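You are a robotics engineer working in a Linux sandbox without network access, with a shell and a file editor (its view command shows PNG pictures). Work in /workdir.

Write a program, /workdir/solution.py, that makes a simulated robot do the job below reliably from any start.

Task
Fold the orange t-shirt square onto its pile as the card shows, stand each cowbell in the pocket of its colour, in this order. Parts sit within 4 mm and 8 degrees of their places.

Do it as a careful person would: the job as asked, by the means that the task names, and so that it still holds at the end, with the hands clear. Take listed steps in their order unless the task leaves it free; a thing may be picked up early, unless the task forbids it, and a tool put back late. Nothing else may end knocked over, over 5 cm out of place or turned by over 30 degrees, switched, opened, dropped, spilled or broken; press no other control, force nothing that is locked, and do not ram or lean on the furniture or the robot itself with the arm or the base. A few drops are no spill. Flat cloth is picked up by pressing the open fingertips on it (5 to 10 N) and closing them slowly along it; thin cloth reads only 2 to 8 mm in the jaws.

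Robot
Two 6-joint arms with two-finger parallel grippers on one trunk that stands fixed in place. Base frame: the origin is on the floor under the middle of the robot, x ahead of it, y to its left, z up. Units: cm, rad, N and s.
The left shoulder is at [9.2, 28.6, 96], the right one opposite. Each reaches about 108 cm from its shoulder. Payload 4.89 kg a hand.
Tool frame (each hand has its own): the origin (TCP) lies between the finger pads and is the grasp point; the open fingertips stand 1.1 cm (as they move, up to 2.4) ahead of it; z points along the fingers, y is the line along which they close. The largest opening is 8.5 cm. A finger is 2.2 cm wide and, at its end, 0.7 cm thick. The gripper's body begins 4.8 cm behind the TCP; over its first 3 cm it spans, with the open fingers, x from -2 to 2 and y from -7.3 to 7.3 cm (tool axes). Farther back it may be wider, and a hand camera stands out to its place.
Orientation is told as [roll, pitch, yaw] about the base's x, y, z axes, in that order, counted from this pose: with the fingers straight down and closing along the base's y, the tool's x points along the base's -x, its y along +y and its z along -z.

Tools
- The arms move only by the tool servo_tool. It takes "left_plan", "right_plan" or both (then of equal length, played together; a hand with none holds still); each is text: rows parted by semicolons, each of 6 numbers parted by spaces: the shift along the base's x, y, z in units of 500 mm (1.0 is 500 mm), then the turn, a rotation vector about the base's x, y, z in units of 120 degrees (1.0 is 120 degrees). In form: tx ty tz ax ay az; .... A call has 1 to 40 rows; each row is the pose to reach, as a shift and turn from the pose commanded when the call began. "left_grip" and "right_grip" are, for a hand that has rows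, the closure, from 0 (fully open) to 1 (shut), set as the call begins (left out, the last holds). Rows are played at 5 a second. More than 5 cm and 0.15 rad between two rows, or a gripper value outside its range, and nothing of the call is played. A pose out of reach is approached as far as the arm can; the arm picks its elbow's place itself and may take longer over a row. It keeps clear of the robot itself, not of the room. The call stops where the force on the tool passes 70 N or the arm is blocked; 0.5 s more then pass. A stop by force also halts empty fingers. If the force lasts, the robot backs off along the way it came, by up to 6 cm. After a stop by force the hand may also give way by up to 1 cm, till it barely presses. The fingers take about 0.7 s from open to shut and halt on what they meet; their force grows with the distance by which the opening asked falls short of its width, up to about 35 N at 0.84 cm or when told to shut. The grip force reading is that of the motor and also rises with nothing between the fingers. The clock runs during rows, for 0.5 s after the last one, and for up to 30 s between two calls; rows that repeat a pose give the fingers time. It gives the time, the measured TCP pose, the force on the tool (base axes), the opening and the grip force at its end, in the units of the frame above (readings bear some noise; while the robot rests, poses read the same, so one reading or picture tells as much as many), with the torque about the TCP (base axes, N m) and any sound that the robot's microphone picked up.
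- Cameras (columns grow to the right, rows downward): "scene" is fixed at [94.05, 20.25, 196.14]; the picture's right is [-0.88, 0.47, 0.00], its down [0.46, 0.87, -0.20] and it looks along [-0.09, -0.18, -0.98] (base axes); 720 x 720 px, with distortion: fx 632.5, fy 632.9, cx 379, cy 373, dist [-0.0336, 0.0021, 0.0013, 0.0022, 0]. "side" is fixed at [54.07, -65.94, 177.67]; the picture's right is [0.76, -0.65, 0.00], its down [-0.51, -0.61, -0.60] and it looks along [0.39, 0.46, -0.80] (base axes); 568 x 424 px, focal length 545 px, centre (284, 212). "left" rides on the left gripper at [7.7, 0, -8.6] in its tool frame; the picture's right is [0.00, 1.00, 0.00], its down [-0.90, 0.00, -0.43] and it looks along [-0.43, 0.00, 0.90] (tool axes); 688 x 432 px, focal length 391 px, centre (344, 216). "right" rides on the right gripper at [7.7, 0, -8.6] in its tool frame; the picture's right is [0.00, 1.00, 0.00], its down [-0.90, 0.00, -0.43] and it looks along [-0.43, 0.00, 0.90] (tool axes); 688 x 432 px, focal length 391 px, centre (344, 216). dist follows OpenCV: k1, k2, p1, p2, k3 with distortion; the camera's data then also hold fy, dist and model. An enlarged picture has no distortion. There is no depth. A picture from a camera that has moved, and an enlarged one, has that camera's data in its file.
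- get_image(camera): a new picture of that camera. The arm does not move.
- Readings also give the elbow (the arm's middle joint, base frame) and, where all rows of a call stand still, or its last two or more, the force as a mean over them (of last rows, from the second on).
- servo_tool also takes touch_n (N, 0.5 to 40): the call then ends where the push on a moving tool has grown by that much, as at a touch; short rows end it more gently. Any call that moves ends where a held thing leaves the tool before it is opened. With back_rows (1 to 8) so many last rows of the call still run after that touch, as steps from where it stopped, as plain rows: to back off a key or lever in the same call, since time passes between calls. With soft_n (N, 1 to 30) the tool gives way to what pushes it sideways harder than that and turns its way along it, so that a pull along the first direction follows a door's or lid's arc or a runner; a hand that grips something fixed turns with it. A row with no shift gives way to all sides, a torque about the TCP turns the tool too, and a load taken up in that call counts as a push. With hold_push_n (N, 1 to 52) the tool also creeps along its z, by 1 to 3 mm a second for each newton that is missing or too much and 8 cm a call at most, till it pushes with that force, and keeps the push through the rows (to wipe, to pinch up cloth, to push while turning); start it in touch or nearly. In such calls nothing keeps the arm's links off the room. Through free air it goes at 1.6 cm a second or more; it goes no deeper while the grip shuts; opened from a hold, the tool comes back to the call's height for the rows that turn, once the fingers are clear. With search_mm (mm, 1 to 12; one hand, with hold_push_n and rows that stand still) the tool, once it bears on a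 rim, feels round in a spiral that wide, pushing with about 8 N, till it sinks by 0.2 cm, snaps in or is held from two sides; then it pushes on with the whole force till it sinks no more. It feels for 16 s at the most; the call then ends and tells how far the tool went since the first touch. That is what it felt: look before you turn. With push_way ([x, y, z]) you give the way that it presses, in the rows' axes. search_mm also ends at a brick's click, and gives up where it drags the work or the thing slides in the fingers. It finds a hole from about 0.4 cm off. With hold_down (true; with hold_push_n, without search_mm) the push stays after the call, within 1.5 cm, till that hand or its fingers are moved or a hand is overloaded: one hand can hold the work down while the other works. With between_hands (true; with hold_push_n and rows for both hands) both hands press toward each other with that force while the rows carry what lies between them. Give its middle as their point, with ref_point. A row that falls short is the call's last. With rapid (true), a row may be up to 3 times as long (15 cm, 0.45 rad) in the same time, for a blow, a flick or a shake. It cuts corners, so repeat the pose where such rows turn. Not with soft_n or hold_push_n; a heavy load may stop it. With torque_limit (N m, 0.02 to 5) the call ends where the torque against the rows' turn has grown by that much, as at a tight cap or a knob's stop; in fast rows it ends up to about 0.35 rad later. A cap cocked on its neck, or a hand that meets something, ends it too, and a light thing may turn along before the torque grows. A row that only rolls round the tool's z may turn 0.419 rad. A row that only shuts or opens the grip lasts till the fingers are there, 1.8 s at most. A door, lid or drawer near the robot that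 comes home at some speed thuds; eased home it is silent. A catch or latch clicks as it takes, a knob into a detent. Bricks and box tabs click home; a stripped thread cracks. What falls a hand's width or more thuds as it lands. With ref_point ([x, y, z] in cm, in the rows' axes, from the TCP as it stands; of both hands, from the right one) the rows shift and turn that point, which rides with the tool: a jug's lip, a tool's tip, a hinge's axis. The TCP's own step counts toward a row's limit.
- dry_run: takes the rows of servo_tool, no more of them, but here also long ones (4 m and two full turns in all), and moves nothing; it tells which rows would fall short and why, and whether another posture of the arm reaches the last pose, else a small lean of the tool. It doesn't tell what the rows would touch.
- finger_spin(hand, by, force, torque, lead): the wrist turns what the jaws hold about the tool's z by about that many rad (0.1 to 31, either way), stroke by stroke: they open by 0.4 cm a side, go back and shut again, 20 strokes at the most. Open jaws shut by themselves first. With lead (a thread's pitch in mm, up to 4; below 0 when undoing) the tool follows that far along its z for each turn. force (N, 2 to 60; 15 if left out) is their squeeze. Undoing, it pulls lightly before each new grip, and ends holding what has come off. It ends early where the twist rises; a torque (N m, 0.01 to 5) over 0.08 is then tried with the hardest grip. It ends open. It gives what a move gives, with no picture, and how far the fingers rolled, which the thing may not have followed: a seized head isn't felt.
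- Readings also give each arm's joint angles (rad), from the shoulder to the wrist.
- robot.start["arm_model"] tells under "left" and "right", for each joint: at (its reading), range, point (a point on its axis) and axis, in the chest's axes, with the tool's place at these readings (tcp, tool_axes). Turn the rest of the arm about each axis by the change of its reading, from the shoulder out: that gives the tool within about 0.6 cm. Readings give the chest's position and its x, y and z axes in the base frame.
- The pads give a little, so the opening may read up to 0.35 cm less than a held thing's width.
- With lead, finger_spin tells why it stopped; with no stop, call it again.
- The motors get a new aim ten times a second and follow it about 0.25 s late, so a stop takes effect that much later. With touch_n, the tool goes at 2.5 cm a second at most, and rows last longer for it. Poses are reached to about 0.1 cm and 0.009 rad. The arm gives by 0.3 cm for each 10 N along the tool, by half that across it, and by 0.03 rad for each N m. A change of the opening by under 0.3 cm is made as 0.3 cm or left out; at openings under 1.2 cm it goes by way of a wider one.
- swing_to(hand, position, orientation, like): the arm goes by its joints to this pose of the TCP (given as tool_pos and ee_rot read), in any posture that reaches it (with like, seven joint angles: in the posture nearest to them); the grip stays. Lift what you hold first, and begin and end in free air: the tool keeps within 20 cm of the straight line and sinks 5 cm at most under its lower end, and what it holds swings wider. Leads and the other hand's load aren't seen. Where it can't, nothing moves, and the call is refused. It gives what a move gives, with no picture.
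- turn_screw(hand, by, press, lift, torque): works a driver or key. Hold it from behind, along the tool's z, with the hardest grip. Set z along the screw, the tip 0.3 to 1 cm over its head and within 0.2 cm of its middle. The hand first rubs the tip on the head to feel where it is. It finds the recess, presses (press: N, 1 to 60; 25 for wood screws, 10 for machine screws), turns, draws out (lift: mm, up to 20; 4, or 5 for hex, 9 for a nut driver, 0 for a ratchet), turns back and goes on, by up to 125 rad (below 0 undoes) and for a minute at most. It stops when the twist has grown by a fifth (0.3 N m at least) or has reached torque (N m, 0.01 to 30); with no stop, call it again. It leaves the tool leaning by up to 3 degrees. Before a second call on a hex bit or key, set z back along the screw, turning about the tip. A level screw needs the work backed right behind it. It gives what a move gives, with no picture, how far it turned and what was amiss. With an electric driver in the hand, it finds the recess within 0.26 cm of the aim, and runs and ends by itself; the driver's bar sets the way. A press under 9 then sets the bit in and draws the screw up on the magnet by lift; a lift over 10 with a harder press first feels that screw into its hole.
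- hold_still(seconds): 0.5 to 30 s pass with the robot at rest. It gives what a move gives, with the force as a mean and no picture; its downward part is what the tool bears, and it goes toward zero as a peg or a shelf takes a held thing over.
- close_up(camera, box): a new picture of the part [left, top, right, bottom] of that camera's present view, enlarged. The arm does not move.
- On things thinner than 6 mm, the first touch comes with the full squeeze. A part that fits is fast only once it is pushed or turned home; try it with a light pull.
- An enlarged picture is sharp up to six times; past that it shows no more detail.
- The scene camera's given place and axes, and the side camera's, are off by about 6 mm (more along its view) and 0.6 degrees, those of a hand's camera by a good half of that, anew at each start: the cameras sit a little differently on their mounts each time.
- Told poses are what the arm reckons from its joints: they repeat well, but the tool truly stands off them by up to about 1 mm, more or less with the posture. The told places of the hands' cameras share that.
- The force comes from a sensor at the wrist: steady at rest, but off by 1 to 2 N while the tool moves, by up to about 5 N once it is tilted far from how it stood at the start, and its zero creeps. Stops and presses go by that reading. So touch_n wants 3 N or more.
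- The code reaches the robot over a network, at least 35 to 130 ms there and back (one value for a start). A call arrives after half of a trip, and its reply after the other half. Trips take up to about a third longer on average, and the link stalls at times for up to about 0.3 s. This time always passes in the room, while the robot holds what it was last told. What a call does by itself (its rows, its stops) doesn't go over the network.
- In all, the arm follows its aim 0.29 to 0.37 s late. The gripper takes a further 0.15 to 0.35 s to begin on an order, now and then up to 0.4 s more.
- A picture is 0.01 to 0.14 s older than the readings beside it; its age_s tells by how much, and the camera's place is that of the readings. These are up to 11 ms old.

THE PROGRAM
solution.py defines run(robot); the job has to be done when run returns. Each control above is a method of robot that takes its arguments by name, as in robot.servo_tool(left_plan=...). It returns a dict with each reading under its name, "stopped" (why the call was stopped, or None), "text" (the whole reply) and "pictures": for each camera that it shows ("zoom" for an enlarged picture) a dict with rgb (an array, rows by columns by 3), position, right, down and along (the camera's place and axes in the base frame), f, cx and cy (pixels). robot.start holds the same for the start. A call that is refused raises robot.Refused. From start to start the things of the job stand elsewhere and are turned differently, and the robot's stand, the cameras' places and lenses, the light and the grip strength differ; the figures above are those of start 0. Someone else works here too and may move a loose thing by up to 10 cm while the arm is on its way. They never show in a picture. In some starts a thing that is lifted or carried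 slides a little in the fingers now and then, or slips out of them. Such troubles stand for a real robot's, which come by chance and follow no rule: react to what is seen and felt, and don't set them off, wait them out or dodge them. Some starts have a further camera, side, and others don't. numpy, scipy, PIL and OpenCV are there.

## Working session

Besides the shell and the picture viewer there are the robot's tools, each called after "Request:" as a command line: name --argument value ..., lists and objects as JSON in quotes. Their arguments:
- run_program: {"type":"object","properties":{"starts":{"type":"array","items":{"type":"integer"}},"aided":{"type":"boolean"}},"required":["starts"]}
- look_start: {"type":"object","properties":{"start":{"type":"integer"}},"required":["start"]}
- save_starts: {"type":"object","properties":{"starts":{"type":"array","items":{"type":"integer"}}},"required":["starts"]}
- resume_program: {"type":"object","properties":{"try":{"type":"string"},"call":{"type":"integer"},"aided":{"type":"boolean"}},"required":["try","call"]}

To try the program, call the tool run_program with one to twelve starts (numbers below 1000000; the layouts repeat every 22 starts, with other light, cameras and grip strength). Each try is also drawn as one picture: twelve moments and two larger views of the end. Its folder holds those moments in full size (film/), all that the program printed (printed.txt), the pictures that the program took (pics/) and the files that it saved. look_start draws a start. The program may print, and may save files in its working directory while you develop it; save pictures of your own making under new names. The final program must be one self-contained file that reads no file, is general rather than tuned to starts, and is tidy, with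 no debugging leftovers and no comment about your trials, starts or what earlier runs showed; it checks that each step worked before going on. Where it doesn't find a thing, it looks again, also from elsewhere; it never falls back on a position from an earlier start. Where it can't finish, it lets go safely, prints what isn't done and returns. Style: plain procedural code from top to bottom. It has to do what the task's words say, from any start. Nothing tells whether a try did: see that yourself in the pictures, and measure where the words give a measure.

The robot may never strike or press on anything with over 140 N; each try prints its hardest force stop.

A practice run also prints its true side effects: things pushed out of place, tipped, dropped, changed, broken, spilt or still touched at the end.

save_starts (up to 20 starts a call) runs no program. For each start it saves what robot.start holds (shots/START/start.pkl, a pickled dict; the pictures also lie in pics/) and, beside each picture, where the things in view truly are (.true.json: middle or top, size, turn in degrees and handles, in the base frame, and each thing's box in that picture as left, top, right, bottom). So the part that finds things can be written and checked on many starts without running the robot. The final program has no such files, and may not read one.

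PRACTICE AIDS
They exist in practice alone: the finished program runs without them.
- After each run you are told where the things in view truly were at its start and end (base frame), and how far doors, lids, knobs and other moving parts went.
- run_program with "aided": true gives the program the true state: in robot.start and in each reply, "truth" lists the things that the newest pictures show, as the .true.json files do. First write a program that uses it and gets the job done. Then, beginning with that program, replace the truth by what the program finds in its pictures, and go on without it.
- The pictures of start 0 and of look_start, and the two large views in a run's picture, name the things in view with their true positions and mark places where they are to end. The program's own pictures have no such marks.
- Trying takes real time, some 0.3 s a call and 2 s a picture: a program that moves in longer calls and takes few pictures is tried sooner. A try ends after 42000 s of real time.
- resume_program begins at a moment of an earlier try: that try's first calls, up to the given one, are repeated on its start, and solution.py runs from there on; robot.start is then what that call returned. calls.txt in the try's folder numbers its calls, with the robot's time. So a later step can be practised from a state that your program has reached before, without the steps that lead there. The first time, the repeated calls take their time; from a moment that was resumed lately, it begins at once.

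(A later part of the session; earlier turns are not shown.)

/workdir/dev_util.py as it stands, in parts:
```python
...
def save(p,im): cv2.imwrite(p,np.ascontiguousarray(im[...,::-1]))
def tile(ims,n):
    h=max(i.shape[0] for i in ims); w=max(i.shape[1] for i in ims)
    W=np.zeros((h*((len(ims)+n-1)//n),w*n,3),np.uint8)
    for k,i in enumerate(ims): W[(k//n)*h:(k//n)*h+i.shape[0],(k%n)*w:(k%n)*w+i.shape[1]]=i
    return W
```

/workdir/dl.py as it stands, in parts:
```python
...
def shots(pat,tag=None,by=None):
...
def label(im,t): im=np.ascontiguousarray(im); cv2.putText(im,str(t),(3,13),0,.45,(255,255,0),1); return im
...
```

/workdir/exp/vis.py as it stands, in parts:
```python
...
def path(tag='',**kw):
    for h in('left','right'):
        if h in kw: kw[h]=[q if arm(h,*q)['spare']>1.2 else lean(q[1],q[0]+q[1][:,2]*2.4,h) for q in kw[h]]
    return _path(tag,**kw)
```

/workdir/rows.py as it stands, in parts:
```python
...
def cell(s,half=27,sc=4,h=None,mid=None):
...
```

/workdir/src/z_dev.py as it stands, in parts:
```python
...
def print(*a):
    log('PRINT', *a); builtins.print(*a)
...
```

View /workdir/tmp/b.jpg

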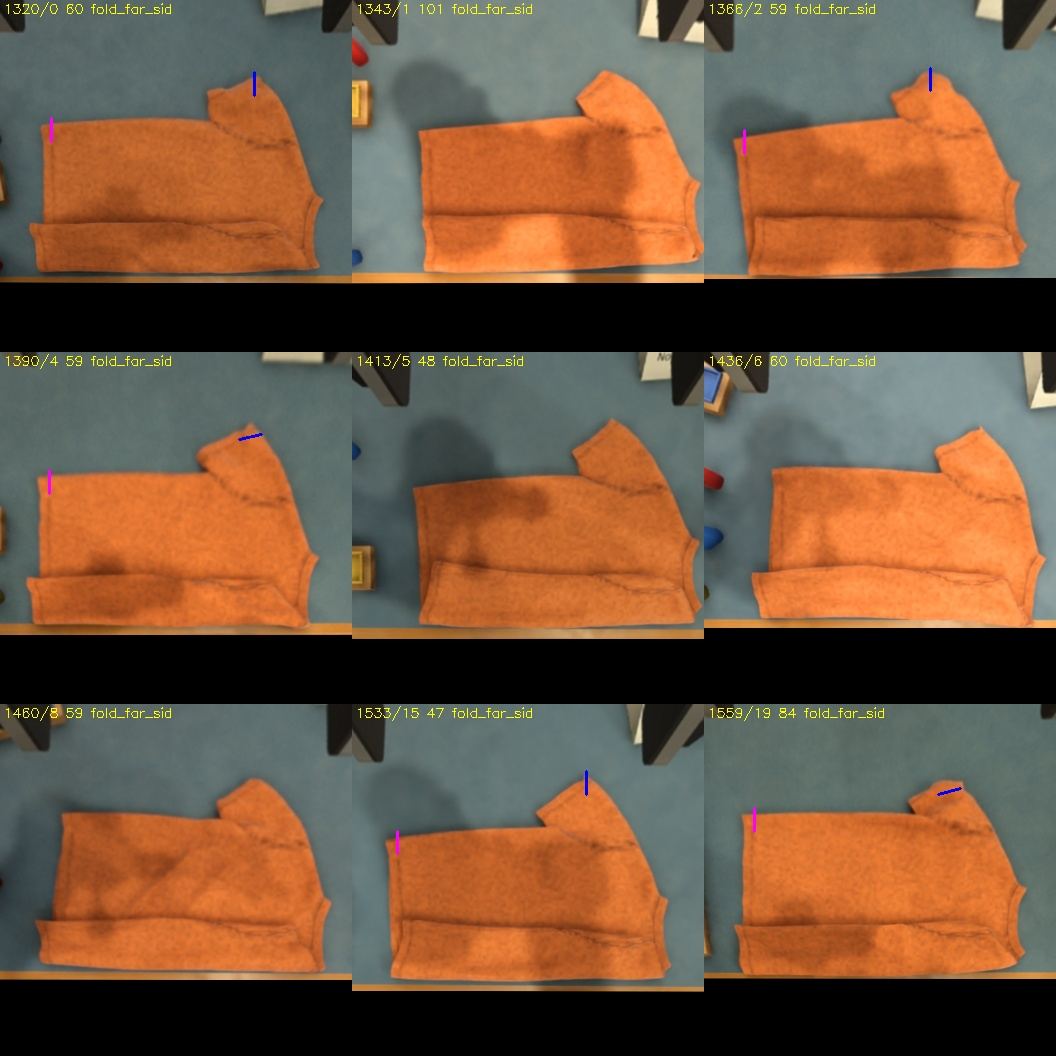

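View /workdir/tmp/a.jpg

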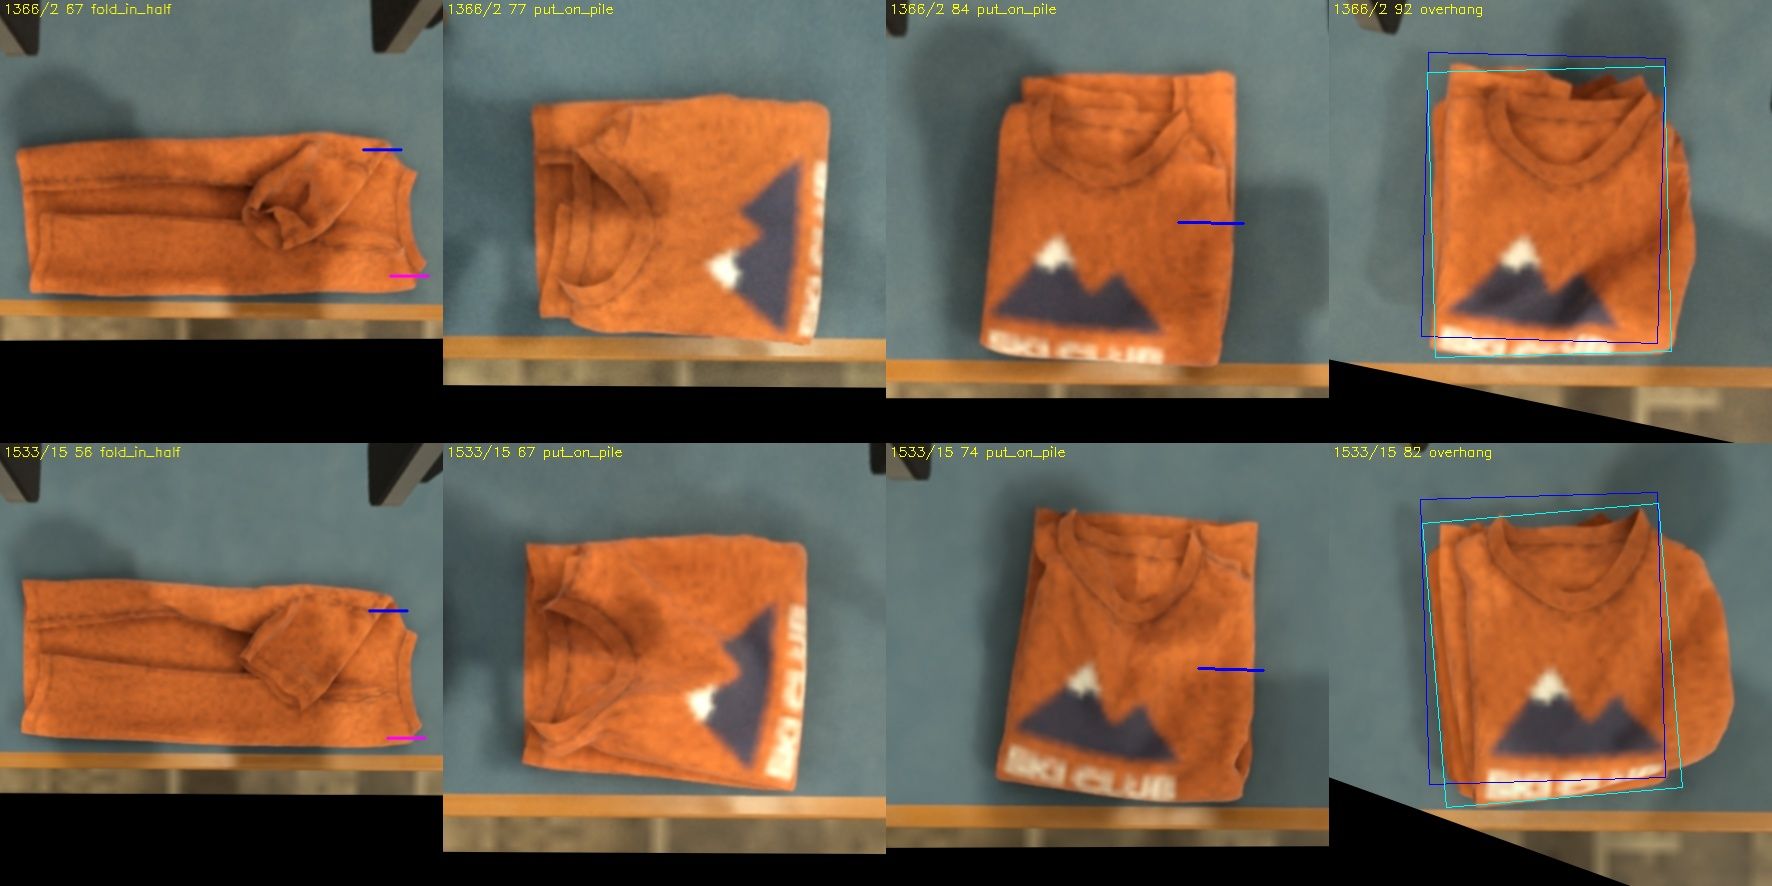

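```bash
cd /workdir && grep -h OVERHANG runs/015_*/log.txt | cut -c1-900; for k in 1320 1343 1366 1390 1413 1436 1460 1533 1559; do echo $k $(grep -h 'draw_cloth<lay_face' runs/015_start$k/log.txt | sed 's/draw_cloth<lay_face_down<fold_shirt//; s/real=[0-9]*//; s/\[".*"\]//; s/ g[0-9]*//g' | cut -c5-) | cut -c1-420; done; grep -A12 '^DRAW' runs/015_start1533/log.txt | cut -c1-170; grep -h '^DRAW\|^PILE\|^TURN' runs/015_*/log.txt; python3 rows.py '015*' 6 lay_face_down 26 5 -n
```

```text
OVERHANG [0.9, 0.0, -0.3, 2.0] pile0 [14.4, -94.4, 1.0] -2 pile1 [13.3, -94.9, 3.1] 2 {'centre': [11.5, -95.0, 5.5], 'corners': [[3.0, -85.9, 5.6], [2.9, -103.2, 5.2], [23.2, -101.5, 5.1], [24.1, -87.3, 4.9]], 'top_z': 82.0, 'own_corners': [[22.2, -95.6, 5.7], [22.4, -99.2, 5.0], [8.2, -94.6, 5.0], [11.7, -89.8, 7.5]], 'lies_open': 0.2, 'neck': [20.8, -96.1, 6.8]}
OVERHANG [0.41, -0.13, 1.02, 4.55] pile0 [15.4, -102.0, 1.0] 2 pile1 [14.1, -102.7, 3.1] 5 {'centre': [12.8, -104.7, 5.6], 'corners': [[2.5, -97.0, 5.6], [7.0, -115.1, 3.9], [22.1, -112.5, 5.0], [23.3, -94.4, 5.5]], 'top_z': 81.9, 'own_corners': [[22.4, -103.9, 5.1], [21.0, -108.0, 4.3], [10.6, -105.3, 5.5], [13.2, -100.0, 6.4]], 'lies_open': 0.3, 'neck': [23.0, -103.9, 6.1]}
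1320 t=134.6 | l [6.4, -38.1, 8.4] F[-1.0, -0.9, 0.7] w0.32 | r [7.3, -77.7, 8.3] F[0.4, 3.9, 0.4] w0.28 t=136.1 | l [-3.6, -38.1, 1.3] F[-1.0, -1.4, 0.8] w0.32 | r [-2.6, -77.7, 1.3] F[0.0, 3.8, 0.4] w0.28 t=139.5 | l [8.6, -38.1, 1.3] F[0.0, -3.1, 0.5] w0.28 | r [7.5, -77.8, 1.4] F[1.0, 3.0, -1.6] w0.28
1343 t=218.3 | l [6.2, -31.8, 8.3] F[0.5, -5.9, -0.3] w0.29 | r [7.2, -71.3, 8.4] F[0.7, 4.7, -0.3] w0.41 t=219.8 | l [-3.6, -31.9, 1.3] F[0.6, -5.2, -0.8] w0.29 | r [-2.7, -71.3, 1.3] F[0.0, 5.2, 0.0] w0.41 t=223.2 | l [8.5, -31.8, 1.3] F[-0.8, -4.5, 2.7] w0.29 | r [7.3, -71.3, 1.3] F[-0.7, 4.8, -0.4] w0.41
1366 t=134.0 | l [6.3, -31.5, 8.3] F[-0.3, -4.3, 0.2] w0.29 | r [7.2, -70.9, 8.3] F[1.1, 5.5, -0.3] w0.36 t=135.4 | l [-3.6, -31.5, 1.3] F[-0.2, -4.0, 0.0] w0.29 | r [-2.6, -70.9, 1.3] F[1.6, 5.1, -0.6] w0.36 t=138.8 | l [8.5, -31.4, 1.3] F[0.5, -6.4, 0.6] w0.29 | r [7.5, -70.9, 1.3] F[-1.3, 4.4, 0.5] w0.36
1390 t=138.5 | l [2.2, -32.6, 6.3] F[2.3, -3.4, 1.3] w0.29 | r [3.3, -72.1, 6.3] F[0.2, 4.7, 0.2] w0.35 t=139.9 | l [-4.6, -32.5, 1.4] F[2.5, -3.5, 1.4] w0.29 | r [-3.6, -72.2, 1.4] F[0.5, 4.6, 0.5] w0.35 t=143.2 | l [7.4, -32.5, 1.4] F[-0.8, -2.4, -0.7] w0.29 | r [6.5, -72.2, 1.4] F[0.1, 3.9, 1.5] w0.32
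1413 t=109.6 | l [6.3, -36.7, 8.3] F[-0.9, -4.6, -0.2] w0.32 | r [7.2, -76.3, 8.4] F[1.8, 2.2, -0.9] w0.32 t=111.1 | l [-3.6, -36.7, 1.3] F[-0.9, -4.7, -0.1] w0.32 | r [-2.6, -76.3, 1.4] F[1.4, 2.0, -0.8] w0.32 t=114.4 | l [8.3, -36.6, 1.5] F[1.3, -3.0, 2.0] w0.27 | r [7.5, -76.3, 1.4] F[-0.6, 5.6, 0.1] w0.32
1436 t=137.8 | l [6.3, -32.2, 8.4] F[-0.3, -5.4, 2.4] w0.29 | r [7.2, -71.7, 8.4] F[-0.4, 6.5, -0.3] w0.36 t=139.4 | l [-3.5, -32.2, 1.3] F[-0.6, -5.0, 2.4] w0.29 | r [-2.7, -71.7, 1.4] F[-1.3, 5.6, 0.1] w0.36 t=142.8 | l [8.4, -32.2, 1.4] F[0.1, -7.5, -0.7] w0.29 | r [7.4, -71.7, 1.4] F[-0.6, 5.5, -0.1] w0.36
1460 t=140.0 | l [6.3, -26.9, 8.4] F[0.9, -5.2, 0.1] w0.21 | r [7.1, -66.5, 8.3] F[-0.5, 3.5, 0.8] w0.36 t=141.6 | l [-3.6, -26.9, 1.3] F[0.8, -5.2, 0.5] w0.21 | r [-2.7, -66.4, 1.3] F[-0.1, 4.2, 0.4] w0.36 t=145.0 | l [8.4, -26.9, 1.3] F[-0.3, -2.8, 1.3] w0.21 | r [7.3, -66.5, 1.3] F[1.2, 4.9, 0.1] w0.36
1533 t=109.6 | l [6.4, -33.3, 8.4] F[-0.6, -3.2, 1.1] w0.24 | r [7.3, -73.0, 8.4] F[1.3, 5.0, -2.5] w0.32 t=111.1 | l [-3.5, -33.3, 1.3] F[-0.6, -3.4, 1.6] w0.24 | r [-2.1, -73.0, 1.7] F[2.3, 4.8, -2.1] w0.32 t=114.4 | l [8.5, -33.3, 1.4] F[-1.7, -3.2, -0.8] w0.24 | r [7.9, -73.1, 1.6] F[-1.2, 3.7, 2.9] w0.32
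1559 t=210.2 | l [5.1, -23.4, 8.3] F[0.6, -3.7, 0.8] w0.21 | r [6.3, -63.1, 8.4] F[-0.1, 1.3, 1.0] w0.24 t=211.8 | l [-4.7, -23.4, 1.3] F[0.4, -3.5, 0.4] w0.21 | r [-3.6, -63.1, 1.4] F[0.3, 1.6, 1.3] w0.24 t=215.1 | l [7.4, -23.4, 1.3] F[-0.3, -2.8, 1.3] w0.21 | r [6.5, -63.1, 1.4] F[-0.8, 4.0, 0.2] w0.24
DRAW [12.48, -66.92] -1.27 [11.9, 11.2] 9 40
075 travel<pinch<pinch t=198.4 real=2635   | r [12.0, -76.5, 5.8] F[-0.3, 0.8, -0.3] w4.99 g0
076 pinch<pinch<draw_onto_pile t=200.1 real=2660   | r [12.1, -76.4, 0.5] F[-0.8, 3.0, 14.5] w5.15 g5
077 pinch<pinch<draw_onto_pile t=202.7 real=2733   | r [12.2, -76.4, 0.6] F[1.4, 1.0, 14.0] w0.67 g30
PINCH draw_onto_pile<draw_onto_pile<put_on_pile True r [12.3, -76.4] w0.67
078 draw_onto_pile<draw_onto_pile<put_on_pile t=210.0 real=2906   | r [14.1, -112.1, 4.9] F[2.1, -0.9, 1.2] w0.67 g29
079 let_go<draw_onto_pile<draw_onto_pile t=211.9 real=2950   | r [14.1, -112.2, 5.1] F[0.9, -2.5, -1.9] w2.96 g0
080 let_go<draw_onto_pile<draw_onto_pile t=213.4 real=2974   | r [14.3, -114.7, 16.1] F[1.7, -2.5, -1.8] w2.96 g0
081 travel<look<overhang t=216.9 real=2983   | r [13.7, -102.8, 30.0] F[-0.1, -0.5, 0.4] w8.51 g0
OVERHANG [0.41, -0.13, 1.02, 4.55] pile0 [15.4, -102.0, 1.0] 2 pile1 [14.1, -102.7, 3.1] 5 {'centre': [12.8, -104.7, 5.6], 'corners': [[2.5, -97.0, 5.6], [7.0, -115.1, 3.
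083 travel<look<survey t=221.3 real=2992   | l [9.3, -24.0, 41.9] F[-0.8, 0.6, -0.4] w8.51 g0 | r [-4.1, -90.3, 27.4] F[0.9, -0.1, -0.2] w8.51 g0
SURVEY board [14.62, -13.95] -0.32 sil[5.0, -5.1] gol[4.9, -19.6] blu[4.7, -12.1] gre[32.8, -22.7] red[7.0, -24.9] seated 0
085 travel<slide_board<arrange t=226.7 real=3005   | l [14.6, -14.0, 14.9] F[-0.7, 0.3, 0.0] w8.51 g0
PILE [12.93, -95.0] 0.0 [10.7, 9.0] pile0 [14.3, -94.4, 1.0] -2 pile1 [13.3, -94.8, 3.1] 0
TURN [10.42, -42.67] 90.0 [12.5, 9.75] -> [13.42, -59.17] -1.72
DRAW [12.1, -58.62] -1.15 [11.49, 9.61] 7 30
PILE [13.71, -102.65] 4.09 [10.85, 9.09] pile0 [15.4, -102.0, 1.0] 2 pile1 [14.1, -102.7, 3.1] 5
TURN [11.98, -45.47] 88.03 [10.73, 9.81] -> [13.48, -69.47] -4.08
DRAW [12.48, -66.92] -1.27 [11.9, 11.2] 9 40
```

View /workdir/tmp/a.jpg

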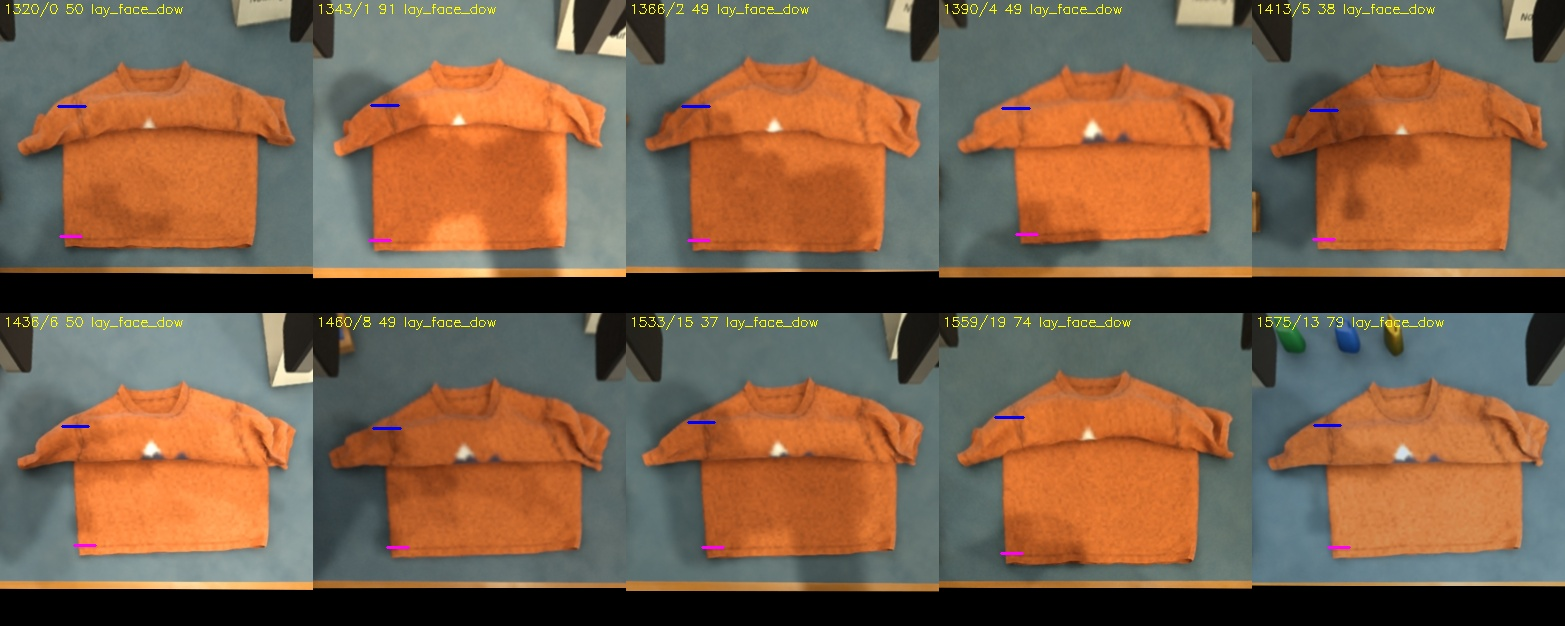

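```bash
cd /workdir && python3 - <<'E'
import sys; sys.path.insert(0,'/workdir'); sys.argv+=['-n']
from rows import *
ims=[];seen=set();H={}
for s in shots('015*'):
    if any(w in s['by'] for w in('fold_far','fold_in_half','put_on_pile','overhang')) and 'find_pile' not in s['by']:
        H.setdefault(s['start'],[]).append('%s %.1f'%(s['by'].split('<')[-1][:9],s['truth']['orange t-shirt']['top_z']-74))
    if 'fold_in_half' in s['by'] and s['start'] not in seen:
        seen.add(s['start']); ims.append(cell(s,26,11)[130:-110]); ims[-1]=label(ims[-1],s['start'])
for k in H: print(k,H[k])
save('tmp/a.jpg',tile(ims,3))
E
grep -n "def \|hold\b" exp/e7.py | head -5; grep -h 'pinch<pinch<fold_in_half' runs/015_*/log.txt | sed 's/pinch<pinch<fold_in_half//; s/real=[0-9]*//' | cut -c1-150 | head -24
```

```text
1320 ['fold_far_ 3.5', 'fold_in_h 3.7', 'fold_in_h 3.6', 'fold_in_h 3.6']
1343 ['fold_far_ 2.7']
1366 ['fold_far_ 2.8', 'fold_in_h 4.2', 'put_on_pi 4.1', 'put_on_pi 4.0', 'put_on_pi 8.0']
1390 ['fold_far_ 2.8', 'fold_in_h 3.2', 'fold_in_h 3.3', 'fold_in_h 3.3']
1413 ['fold_far_ 2.8']
1436 ['fold_far_ 2.7']
1460 ['fold_far_ 2.8']
1533 ['fold_far_ 2.9', 'fold_in_h 3.2', 'put_on_pi 4.7', 'put_on_pi 3.8', 'put_on_pi 7.9']
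1559 ['fold_far_ 3.2', 'fold_in_h 5.0', 'fold_in_h 5.0', 'fold_in_h 5.0']
1:def tl(yaw,fwd,inw=0,toward=0): return ori(0,fwd,0)@R0.T@ori(yaw,inw,toward)
2:def W(h): return S['r'][h+'_gripper_width']
3:def offhand(h): return [back(h,4,2),back(h,4,8)]
4:def look(name,c,z=74.4,half=30,off=offhand,ry=0):
8:def edge(P,axis,sign,lo,hi):
074  t=189.8    | l [3.1, -78.8, 0.9] F[-1.5, 2.0, 7.6] w4.24 g0 | r [17.2, -77.4, 0.4] F[-1.2, 0.4, 5.5] w4.20 g0
075  t=192.3    | l [3.2, -78.8, 0.6] F[-0.2, -0.1, 4.2] w0.00 g30 | r [17.3, -77.3, 0.4] F[0.9, 0.9, 6.7] w0.40 g36
085  t=222.3    | l [3.3, -79.1, 0.9] F[-1.9, 1.9, 8.0] w4.67 g0 | r [17.4, -77.6, 0.4] F[-0.4, -0.1, 5.0] w4.64 g1
086  t=225.4    | l [3.4, -79.1, 0.7] F[-1.0, 1.6, 3.1] w0.00 g29 | r [17.4, -77.5, 0.3] F[0.6, 0.8, 4.5] w0.44 g36
096  t=253.4    | l [3.6, -79.4, 0.9] F[-1.3, 1.9, 7.5] w5.04 g1 | r [17.6, -77.8, 0.4] F[-0.6, 0.0, 4.6] w5.04 g1
097  t=256.6    | l [3.6, -79.4, 0.7] F[-1.8, 0.7, 4.1] w0.00 g29 | r [17.6, -77.7, 0.4] F[2.2, 1.4, 5.8] w0.44 g34
069  t=176.9    | l [4.1, -75.0, 1.0] F[-1.2, 1.8, 5.8] w4.24 g1 | r [18.1, -71.9, 0.5] F[-0.4, -0.4, 6.9] w4.24 g0
070  t=179.2    | l [4.3, -75.0, 1.0] F[1.0, 1.9, 7.3] w0.23 g39 | r [18.2, -71.8, 0.5] F[1.2, 1.6, 6.4] w0.36 g40
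073  t=194.8    | l [1.6, -74.5, 0.9] F[1.2, 0.1, 7.2] w4.19 g0 | r [15.7, -71.1, 0.5] F[-1.0, 0.6, 4.8] w4.24 g0
074  t=196.9    | l [1.7, -74.5, 0.7] F[1.8, -2.2, 5.2] w0.00 g23 | r [15.8, -71.0, 0.5] F[-0.4, 1.3, 6.3] w0.35 g37
088  t=239.3    | l [1.6, -79.8, 0.8] F[2.5, 0.2, 4.3] w4.64 g0 | r [15.7, -71.4, 0.5] F[-0.3, 0.3, 5.2] w4.64 g1
089  t=241.7    | l [1.7, -79.7, 0.7] F[4.7, 1.5, 6.6] w0.00 g30 | r [15.6, -71.3, 0.4] F[-0.8, 1.6, 6.7] w0.35 g37
103  t=282.1    | l [1.3, -75.9, 1.0] F[1.6, 0.5, 8.1] w5.04 g0 | r [15.2, -72.6, 0.5] F[-1.2, -0.5, 5.8] w4.99 g1
104  t=284.7    | l [1.3, -76.0, 0.7] F[1.7, -1.8, 3.9] w0.00 g30 | r [15.3, -72.5, 0.4] F[-0.2, 1.2, 5.6] w0.45 g37
058  t=152.4    | l [3.6, -76.7, 1.0] F[-1.3, 0.5, 8.6] w4.29 g0 | r [18.0, -74.6, 0.6] F[0.9, -0.7, 0.0] w4.24 g0
059  t=153.8    | l [3.6, -76.7, 1.0] F[-0.9, 0.7, 8.6] w4.29 g0 | r [18.0, -74.6, 0.5] F[1.2, 0.0, 1.8] w4.24 g0
060  t=156.0    | l [3.5, -76.7, 0.8] F[-1.3, -1.1, 5.0] w0.19 g39 | r [18.0, -74.6, 0.5] F[0.2, 1.4, 4.4] w0.35 g39
098  t=266.6    | l [2.2, -66.8, 1.0] F[0.0, -1.1, 8.6] w4.29 g0 | r [16.2, -63.0, 0.5] F[-0.5, -0.1, 5.1] w4.17 g0
099  t=269.1    | l [2.2, -66.8, 0.8] F[1.1, -2.8, 5.1] w0.00 g31 | r [16.1, -62.9, 0.4] F[0.7, 0.7, 4.2] w0.36 g40
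113  t=311.5    | l [2.2, -67.6, 1.0] F[-0.1, -0.2, 8.8] w4.68 g0 | r [16.2, -64.2, 0.5] F[-1.4, -0.2, 6.7] w4.68 g0
114  t=313.9    | l [2.2, -67.6, 0.9] F[1.2, -3.0, 5.0] w0.00 g33 | r [16.3, -64.1, 0.4] F[0.7, 1.2, 6.6] w0.33 g41
124  t=339.1    | l [2.1, -68.2, 1.0] F[0.4, 0.0, 8.5] w5.04 g1 | r [16.1, -65.3, 0.5] F[-1.3, -0.3, 6.3] w5.07 g1
125  t=341.4    | l [2.1, -68.2, 0.9] F[2.0, -3.7, 5.8] w0.00 g24 | r [16.1, -65.2, 0.5] F[-1.0, 0.0, 6.7] w0.36 g41
```

View /workdir/tmp/a.jpg

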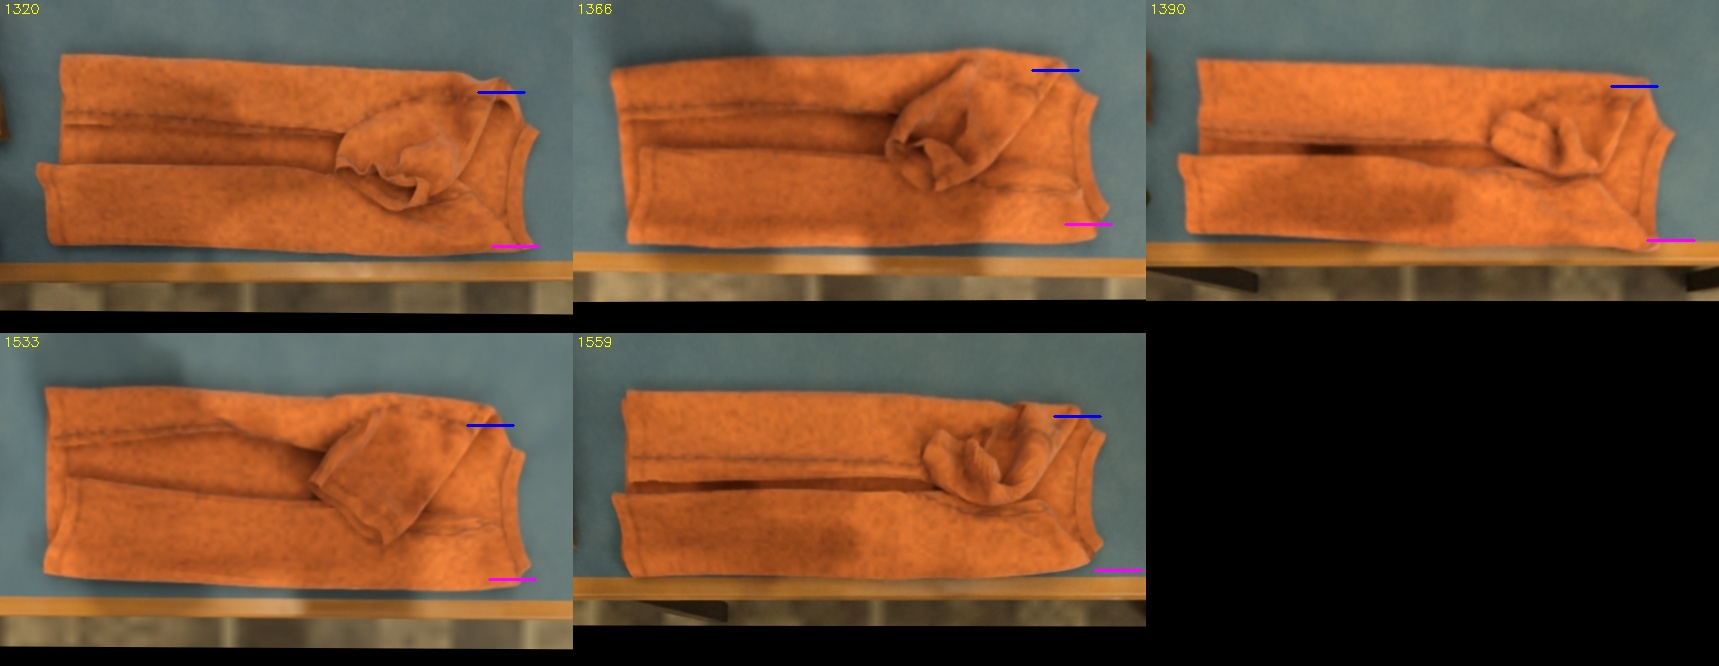

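```bash
cd /workdir && cat build.sh && wc -l src/* && cat src/a_base.py
```

```text
#!/bin/bash
cd /workdir; CORE="src/a_base.py src/b_see.py src/c_find.py src/d_things.py src/e_shirt.py src/f_run.py"
if [ "$1" = final ]; then cat $CORE > solution.py; else cat $CORE src/z_dev.py src/x_log.py src/$1.py > solution.py; fi
python3 -m py_compile solution.py && wc -l solution.py
  238 src/a_base.py
  226 src/b_see.py
  281 src/c_find.py
  365 src/d_things.py
  296 src/e_shirt.py
   41 src/f_run.py
   12 src/x_bells.py
   14 src/x_full.py
   40 src/x_log.py
   41 src/x_survey.py
   63 src/z_dev.py
 1617 total
"""Folds the orange t-shirt onto its pile, then stands each cowbell in its pocket.

All places are in the table's frame, in cm: the origin is the front left corner of
the top, x runs away from the robot, y to the left (so the table lies at y < 0) and
z up. Angles are in degrees. A pose is a pair of TCP position and rotation matrix.
"""
import cv2
import numpy as np
from scipy.spatial.transform import Rotation

HANDS = ("left", "right")
SIDE = {"left": 1.0, "right": -1.0}
UP = np.array([0.0, 0.0, 1.0])
FINGERS_DOWN = np.diag([-1.0, 1.0, -1.0])
CAMERA_MOUNT = np.array([7.7, 0.0, -8.6])
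OPEN = 8.5
TRAVEL_HEIGHT = 17.0

TABLE_TOP = 74.0
TABLE_DEPTH, TABLE_WIDTH, TABLE_RIM = 68.0, 122.0, 1.8
BOARD_HALF = np.array([3.32, 13.5])
POCKET_PITCH, POCKET_FLOOR, POCKET_RIM = 5.4, 1.8, 2.4
FOLDED = np.array([22.0, 18.0])
PILE_HEIGHT = 4.1
COLOURS = ("gold", "silver", "red", "green", "blue")

# Colours as (log red/green, log blue/green), counted from those of the table top.
CHROMA = {"gold": (0.45, -1.25), "silver": (0.12, -0.08), "red": (1.40, -0.27), "green": (-0.55, -0.70),
          "blue": (-0.38, 0.48), "cloth": (0.82, -0.70), "wood": (0.52, -0.58)}

# What the program knows: the robot, its last reply, the table's frame, the commanded
# poses, each camera's corrections and the places of the things.
state = {}


class Trouble(Exception):
    """A step has failed in a way that the program cannot mend."""


# ---------------------------------------------------------------- geometry

def heading(angle):
    return np.array([np.cos(np.radians(angle)), np.sin(np.radians(angle))])


def bearing(vector):
    return np.degrees(np.arctan2(vector[1], vector[0]))


def wrap(angle, period=360.0):
    return (angle + period / 2) % period - period / 2


def about_z(angle):
    return Rotation.from_euler("z", angle, degrees=True).as_matrix()


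def leaning(angle, toward):
    """The rotation that swings fingers pointing down by this angle toward a bearing."""
    axis = np.array([*heading(toward - 90), 0.0])
    return Rotation.from_rotvec(axis * np.radians(angle)).as_matrix()


def grip_turn(yaw, lean=0.0):
    """Fingers closing across the bearing yaw and leaning toward it, so both tips stay level."""
    return leaning(lean, yaw) @ about_z(yaw) @ FINGERS_DOWN


def tips_ahead(width):
    """How far the fingertips stand ahead of the TCP at this opening."""
    return np.sqrt(32.5 - (width / 2 - 0.6) ** 2) - 3.27


def tips_at(place, height, turn, width=0.0):
    """The pose that has the fingertips at this place and height."""
    return np.array([place[0], place[1], height]) - turn[:, 2] * tips_ahead(width), turn


def tips_of(pose, width=0.0):
    return pose[0] + pose[1][:, 2] * tips_ahead(width)


def shifted(pose, shift):
    return pose[0] + shift, pose[1]


def carried(pose, start, end):
    """Where a pose gets to when it rides along from the pose start to the pose end."""
    turn = end[1] @ start[1].T
    return end[0] + turn @ (pose[0] - start[0]), turn @ pose[1]


def lean_of(turn):
    return np.degrees(np.arccos(np.clip(-turn[2, 2], -1, 1)))


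def to_segment(points, start, end):
    """Distance of each point from a line segment."""
    along = end - start
    share = np.clip((points - start) @ along / max(along @ along, 1e-9), 0, 1)
    return np.linalg.norm(points - start - share[..., None] * along, axis=-1)


def to_rectangle(points, middle, yaw, half):
    """Distance of each point from a rectangle; negative inside."""
    local = np.abs((points - middle) @ np.stack([heading(yaw), heading(yaw + 90)], 1)) - half
    return np.linalg.norm(np.maximum(local, 0), axis=-1) + np.minimum(local.max(-1), 0)


# ---------------------------------------------------------------- the arms

def posture(hand, pose):
    """The reach to spare (cm), the wrist's roll and the arm's bearing at a pose."""
    position, turn = pose
    wrist = position - 24.2 * turn[:, 2] - state["shoulder"][hand]
    arm = bearing(wrist) + SIDE[hand] * np.degrees(np.arcsin(min(1, 13.4 / np.hypot(*wrist[:2]))))
    link = np.cross(turn[:, 2], [*heading(arm + 90), 0])
    link /= np.linalg.norm(link)
    joint = wrist - 10 * link
    spare = 81.65 - np.hypot(joint[:2] @ heading(arm), joint[2])
    return spare, bearing([-turn[:, 0] @ link, -turn[:, 1] @ link]), arm


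def reaches(hand, pose, margin=1.0):
    spare, roll, _ = posture(hand, pose)
    return spare > margin and abs(roll) < 168


def within_reach(hand, pose):
    """The pose, leaned outward about the fingertips as far as the arm's length demands."""
    tips = tips_of(pose)
    outward = bearing(tips - state["shoulder"][hand])
    for lean in range(0, 60, 2):
        leaned = tips_at(tips, tips[2], leaning(lean, outward) @ pose[1])
        if posture(hand, leaned)[0] > 0.8:
            break
    return leaned


def unrolled(hand, pose):
    """A pose as position, lean vector and a yaw that is continuous over the wrist's range."""
    lean, toward = lean_of(pose[1]), bearing(pose[1][:, 2])
    yaw = bearing((leaning(lean, toward).T @ pose[1] @ FINGERS_DOWN)[:, 0])
    _, roll, arm = posture(hand, pose)
    return np.array([*pose[0], *(lean * heading(toward)), arm + roll + wrap(yaw - arm - roll)])


def rolled(numbers):
    lean = numbers[3:5]
    return numbers[:3], leaning(np.linalg.norm(lean), bearing(lean)) @ about_z(numbers[5]) @ FINGERS_DOWN


def measured(hand):
    reply = state["reply"]
    turn = Rotation.from_euler("xyz", reply[hand + "_ee_rot"]).as_matrix() @ FINGERS_DOWN
    return state["axes"].T @ (reply[hand + "_tool_pos"] - state["origin"]), state["axes"].T @ turn


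def opening(hand):
    return state["reply"][hand + "_gripper_width"]


def push_up(hand):
    return state["reply"][hand + "_contact_force"][2]


def play(rows, widths=None, **options):
    """Plays poses row by row, for one hand or both. Tells whether they ran to their end."""
    for hand, width in (widths or {}).items():
        options[hand + "_grip"] = float(np.clip(1 - width / OPEN, 0, 1))
    for first in range(0, len(next(iter(rows.values()))), 40):
        for hand, poses in rows.items():
            position, turn = state["aim"][hand]
            options[hand + "_plan"] = "; ".join(
                " ".join("%.5f" % value for value in (
                    *state["axes"] @ (p - position) / 50,
                    *state["axes"] @ Rotation.from_matrix(r @ turn.T).as_rotvec() / np.radians(120)))
                for p, r in poses[first:first + 40])
            state["aim"][hand] = poses[first:first + 40][-1]
        reply = state["reply"] = state["robot"].servo_tool(**options)
        astray = any(np.linalg.norm(measured(hand)[0] - state["aim"][hand][0]) > 1.5 for hand in rows)
        if reply["stopped"] or astray or "hold_push_n" in options:
            state["aim"].update({hand: measured(hand) for hand in rows})
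            if reply["stopped"] or (astray and "hold_push_n" not in options):
                return False
    return True


def move(ways, widths=None, step=4.5, hold=0, **options):
    """Takes one hand or both through lists of poses; the hands pass their n-th poses together."""
    rows = {hand: [] for hand in ways}
    here = {hand: unrolled(hand, state["aim"][hand]) for hand in ways}
    for index in range(max(len(way) for way in ways.values())):
        there = {hand: unrolled(hand, within_reach(hand, way[min(index, len(way) - 1)]))
                 for hand, way in ways.items()}
        gaps = [there[hand] - here[hand] for hand in ways]
        count = int(np.ceil(max(0.5, *(np.linalg.norm(gap[:3]) / step for gap in gaps),
                                *((np.linalg.norm(gap[3:5]) + abs(gap[5])) / 8.3 for gap in gaps))))
        for hand, gap in zip(ways, gaps):
            rows[hand] += [rolled(here[hand] + gap * (k + 1) / count) for k in range(count)]
        here = there
    return play({hand: poses + poses[-1:] * hold for hand, poses in rows.items()}, widths, **options)


def set_fingers(widths, rows=2):
    return play({hand: [state["aim"][hand]] * rows for hand in widths}, widths)


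def raised(pose):
    return shifted(pose, UP * max(0.0, TRAVEL_HEIGHT - tips_of(pose)[2]))


def backed(pose, distance):
    return shifted(pose, -pose[1][:, 2] * distance)


def resting(hand):
    """A pose in front of the hand's own shoulder, clear of the other arm."""
    forward = bearing(state["axes"][0])
    return tips_at(state["shoulder"][hand][:2] + 44 * heading(forward + 12 * SIDE[hand]), 27, grip_turn(forward))


def nearer_hand(place):
    return min(HANDS, key=lambda hand: np.linalg.norm(place - state["shoulder"][hand][:2]) - 6 * SIDE[hand])


def travel(goals, widths=None, hold=1):
    """Takes empty hands to poses: up, across above all things, and down. A hand with no goal goes to rest."""
    goals = {hand: goals.get(hand, resting(hand)) for hand in HANDS
             if hand in goals or np.linalg.norm(state["aim"][hand][0] - resting(hand)[0]) > 2}
    low = {hand: [raised(state["aim"][hand])] for hand in goals if tips_of(state["aim"][hand])[2] < 7}
    if low and widths:
        move(low)
    if not move({hand: [raised(state["aim"][hand]), raised(goal), goal] for hand, goal in goals.items()}, widths, hold=hold):
        for hand in HANDS:
            move({hand: [raised(state["aim"][hand]), resting(hand)]})
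        if not all(move({hand: [raised(goal), goal]}, hold=hold) for hand, goal in goals.items()):
            raise Trouble("an arm cannot get to where it is needed")
```

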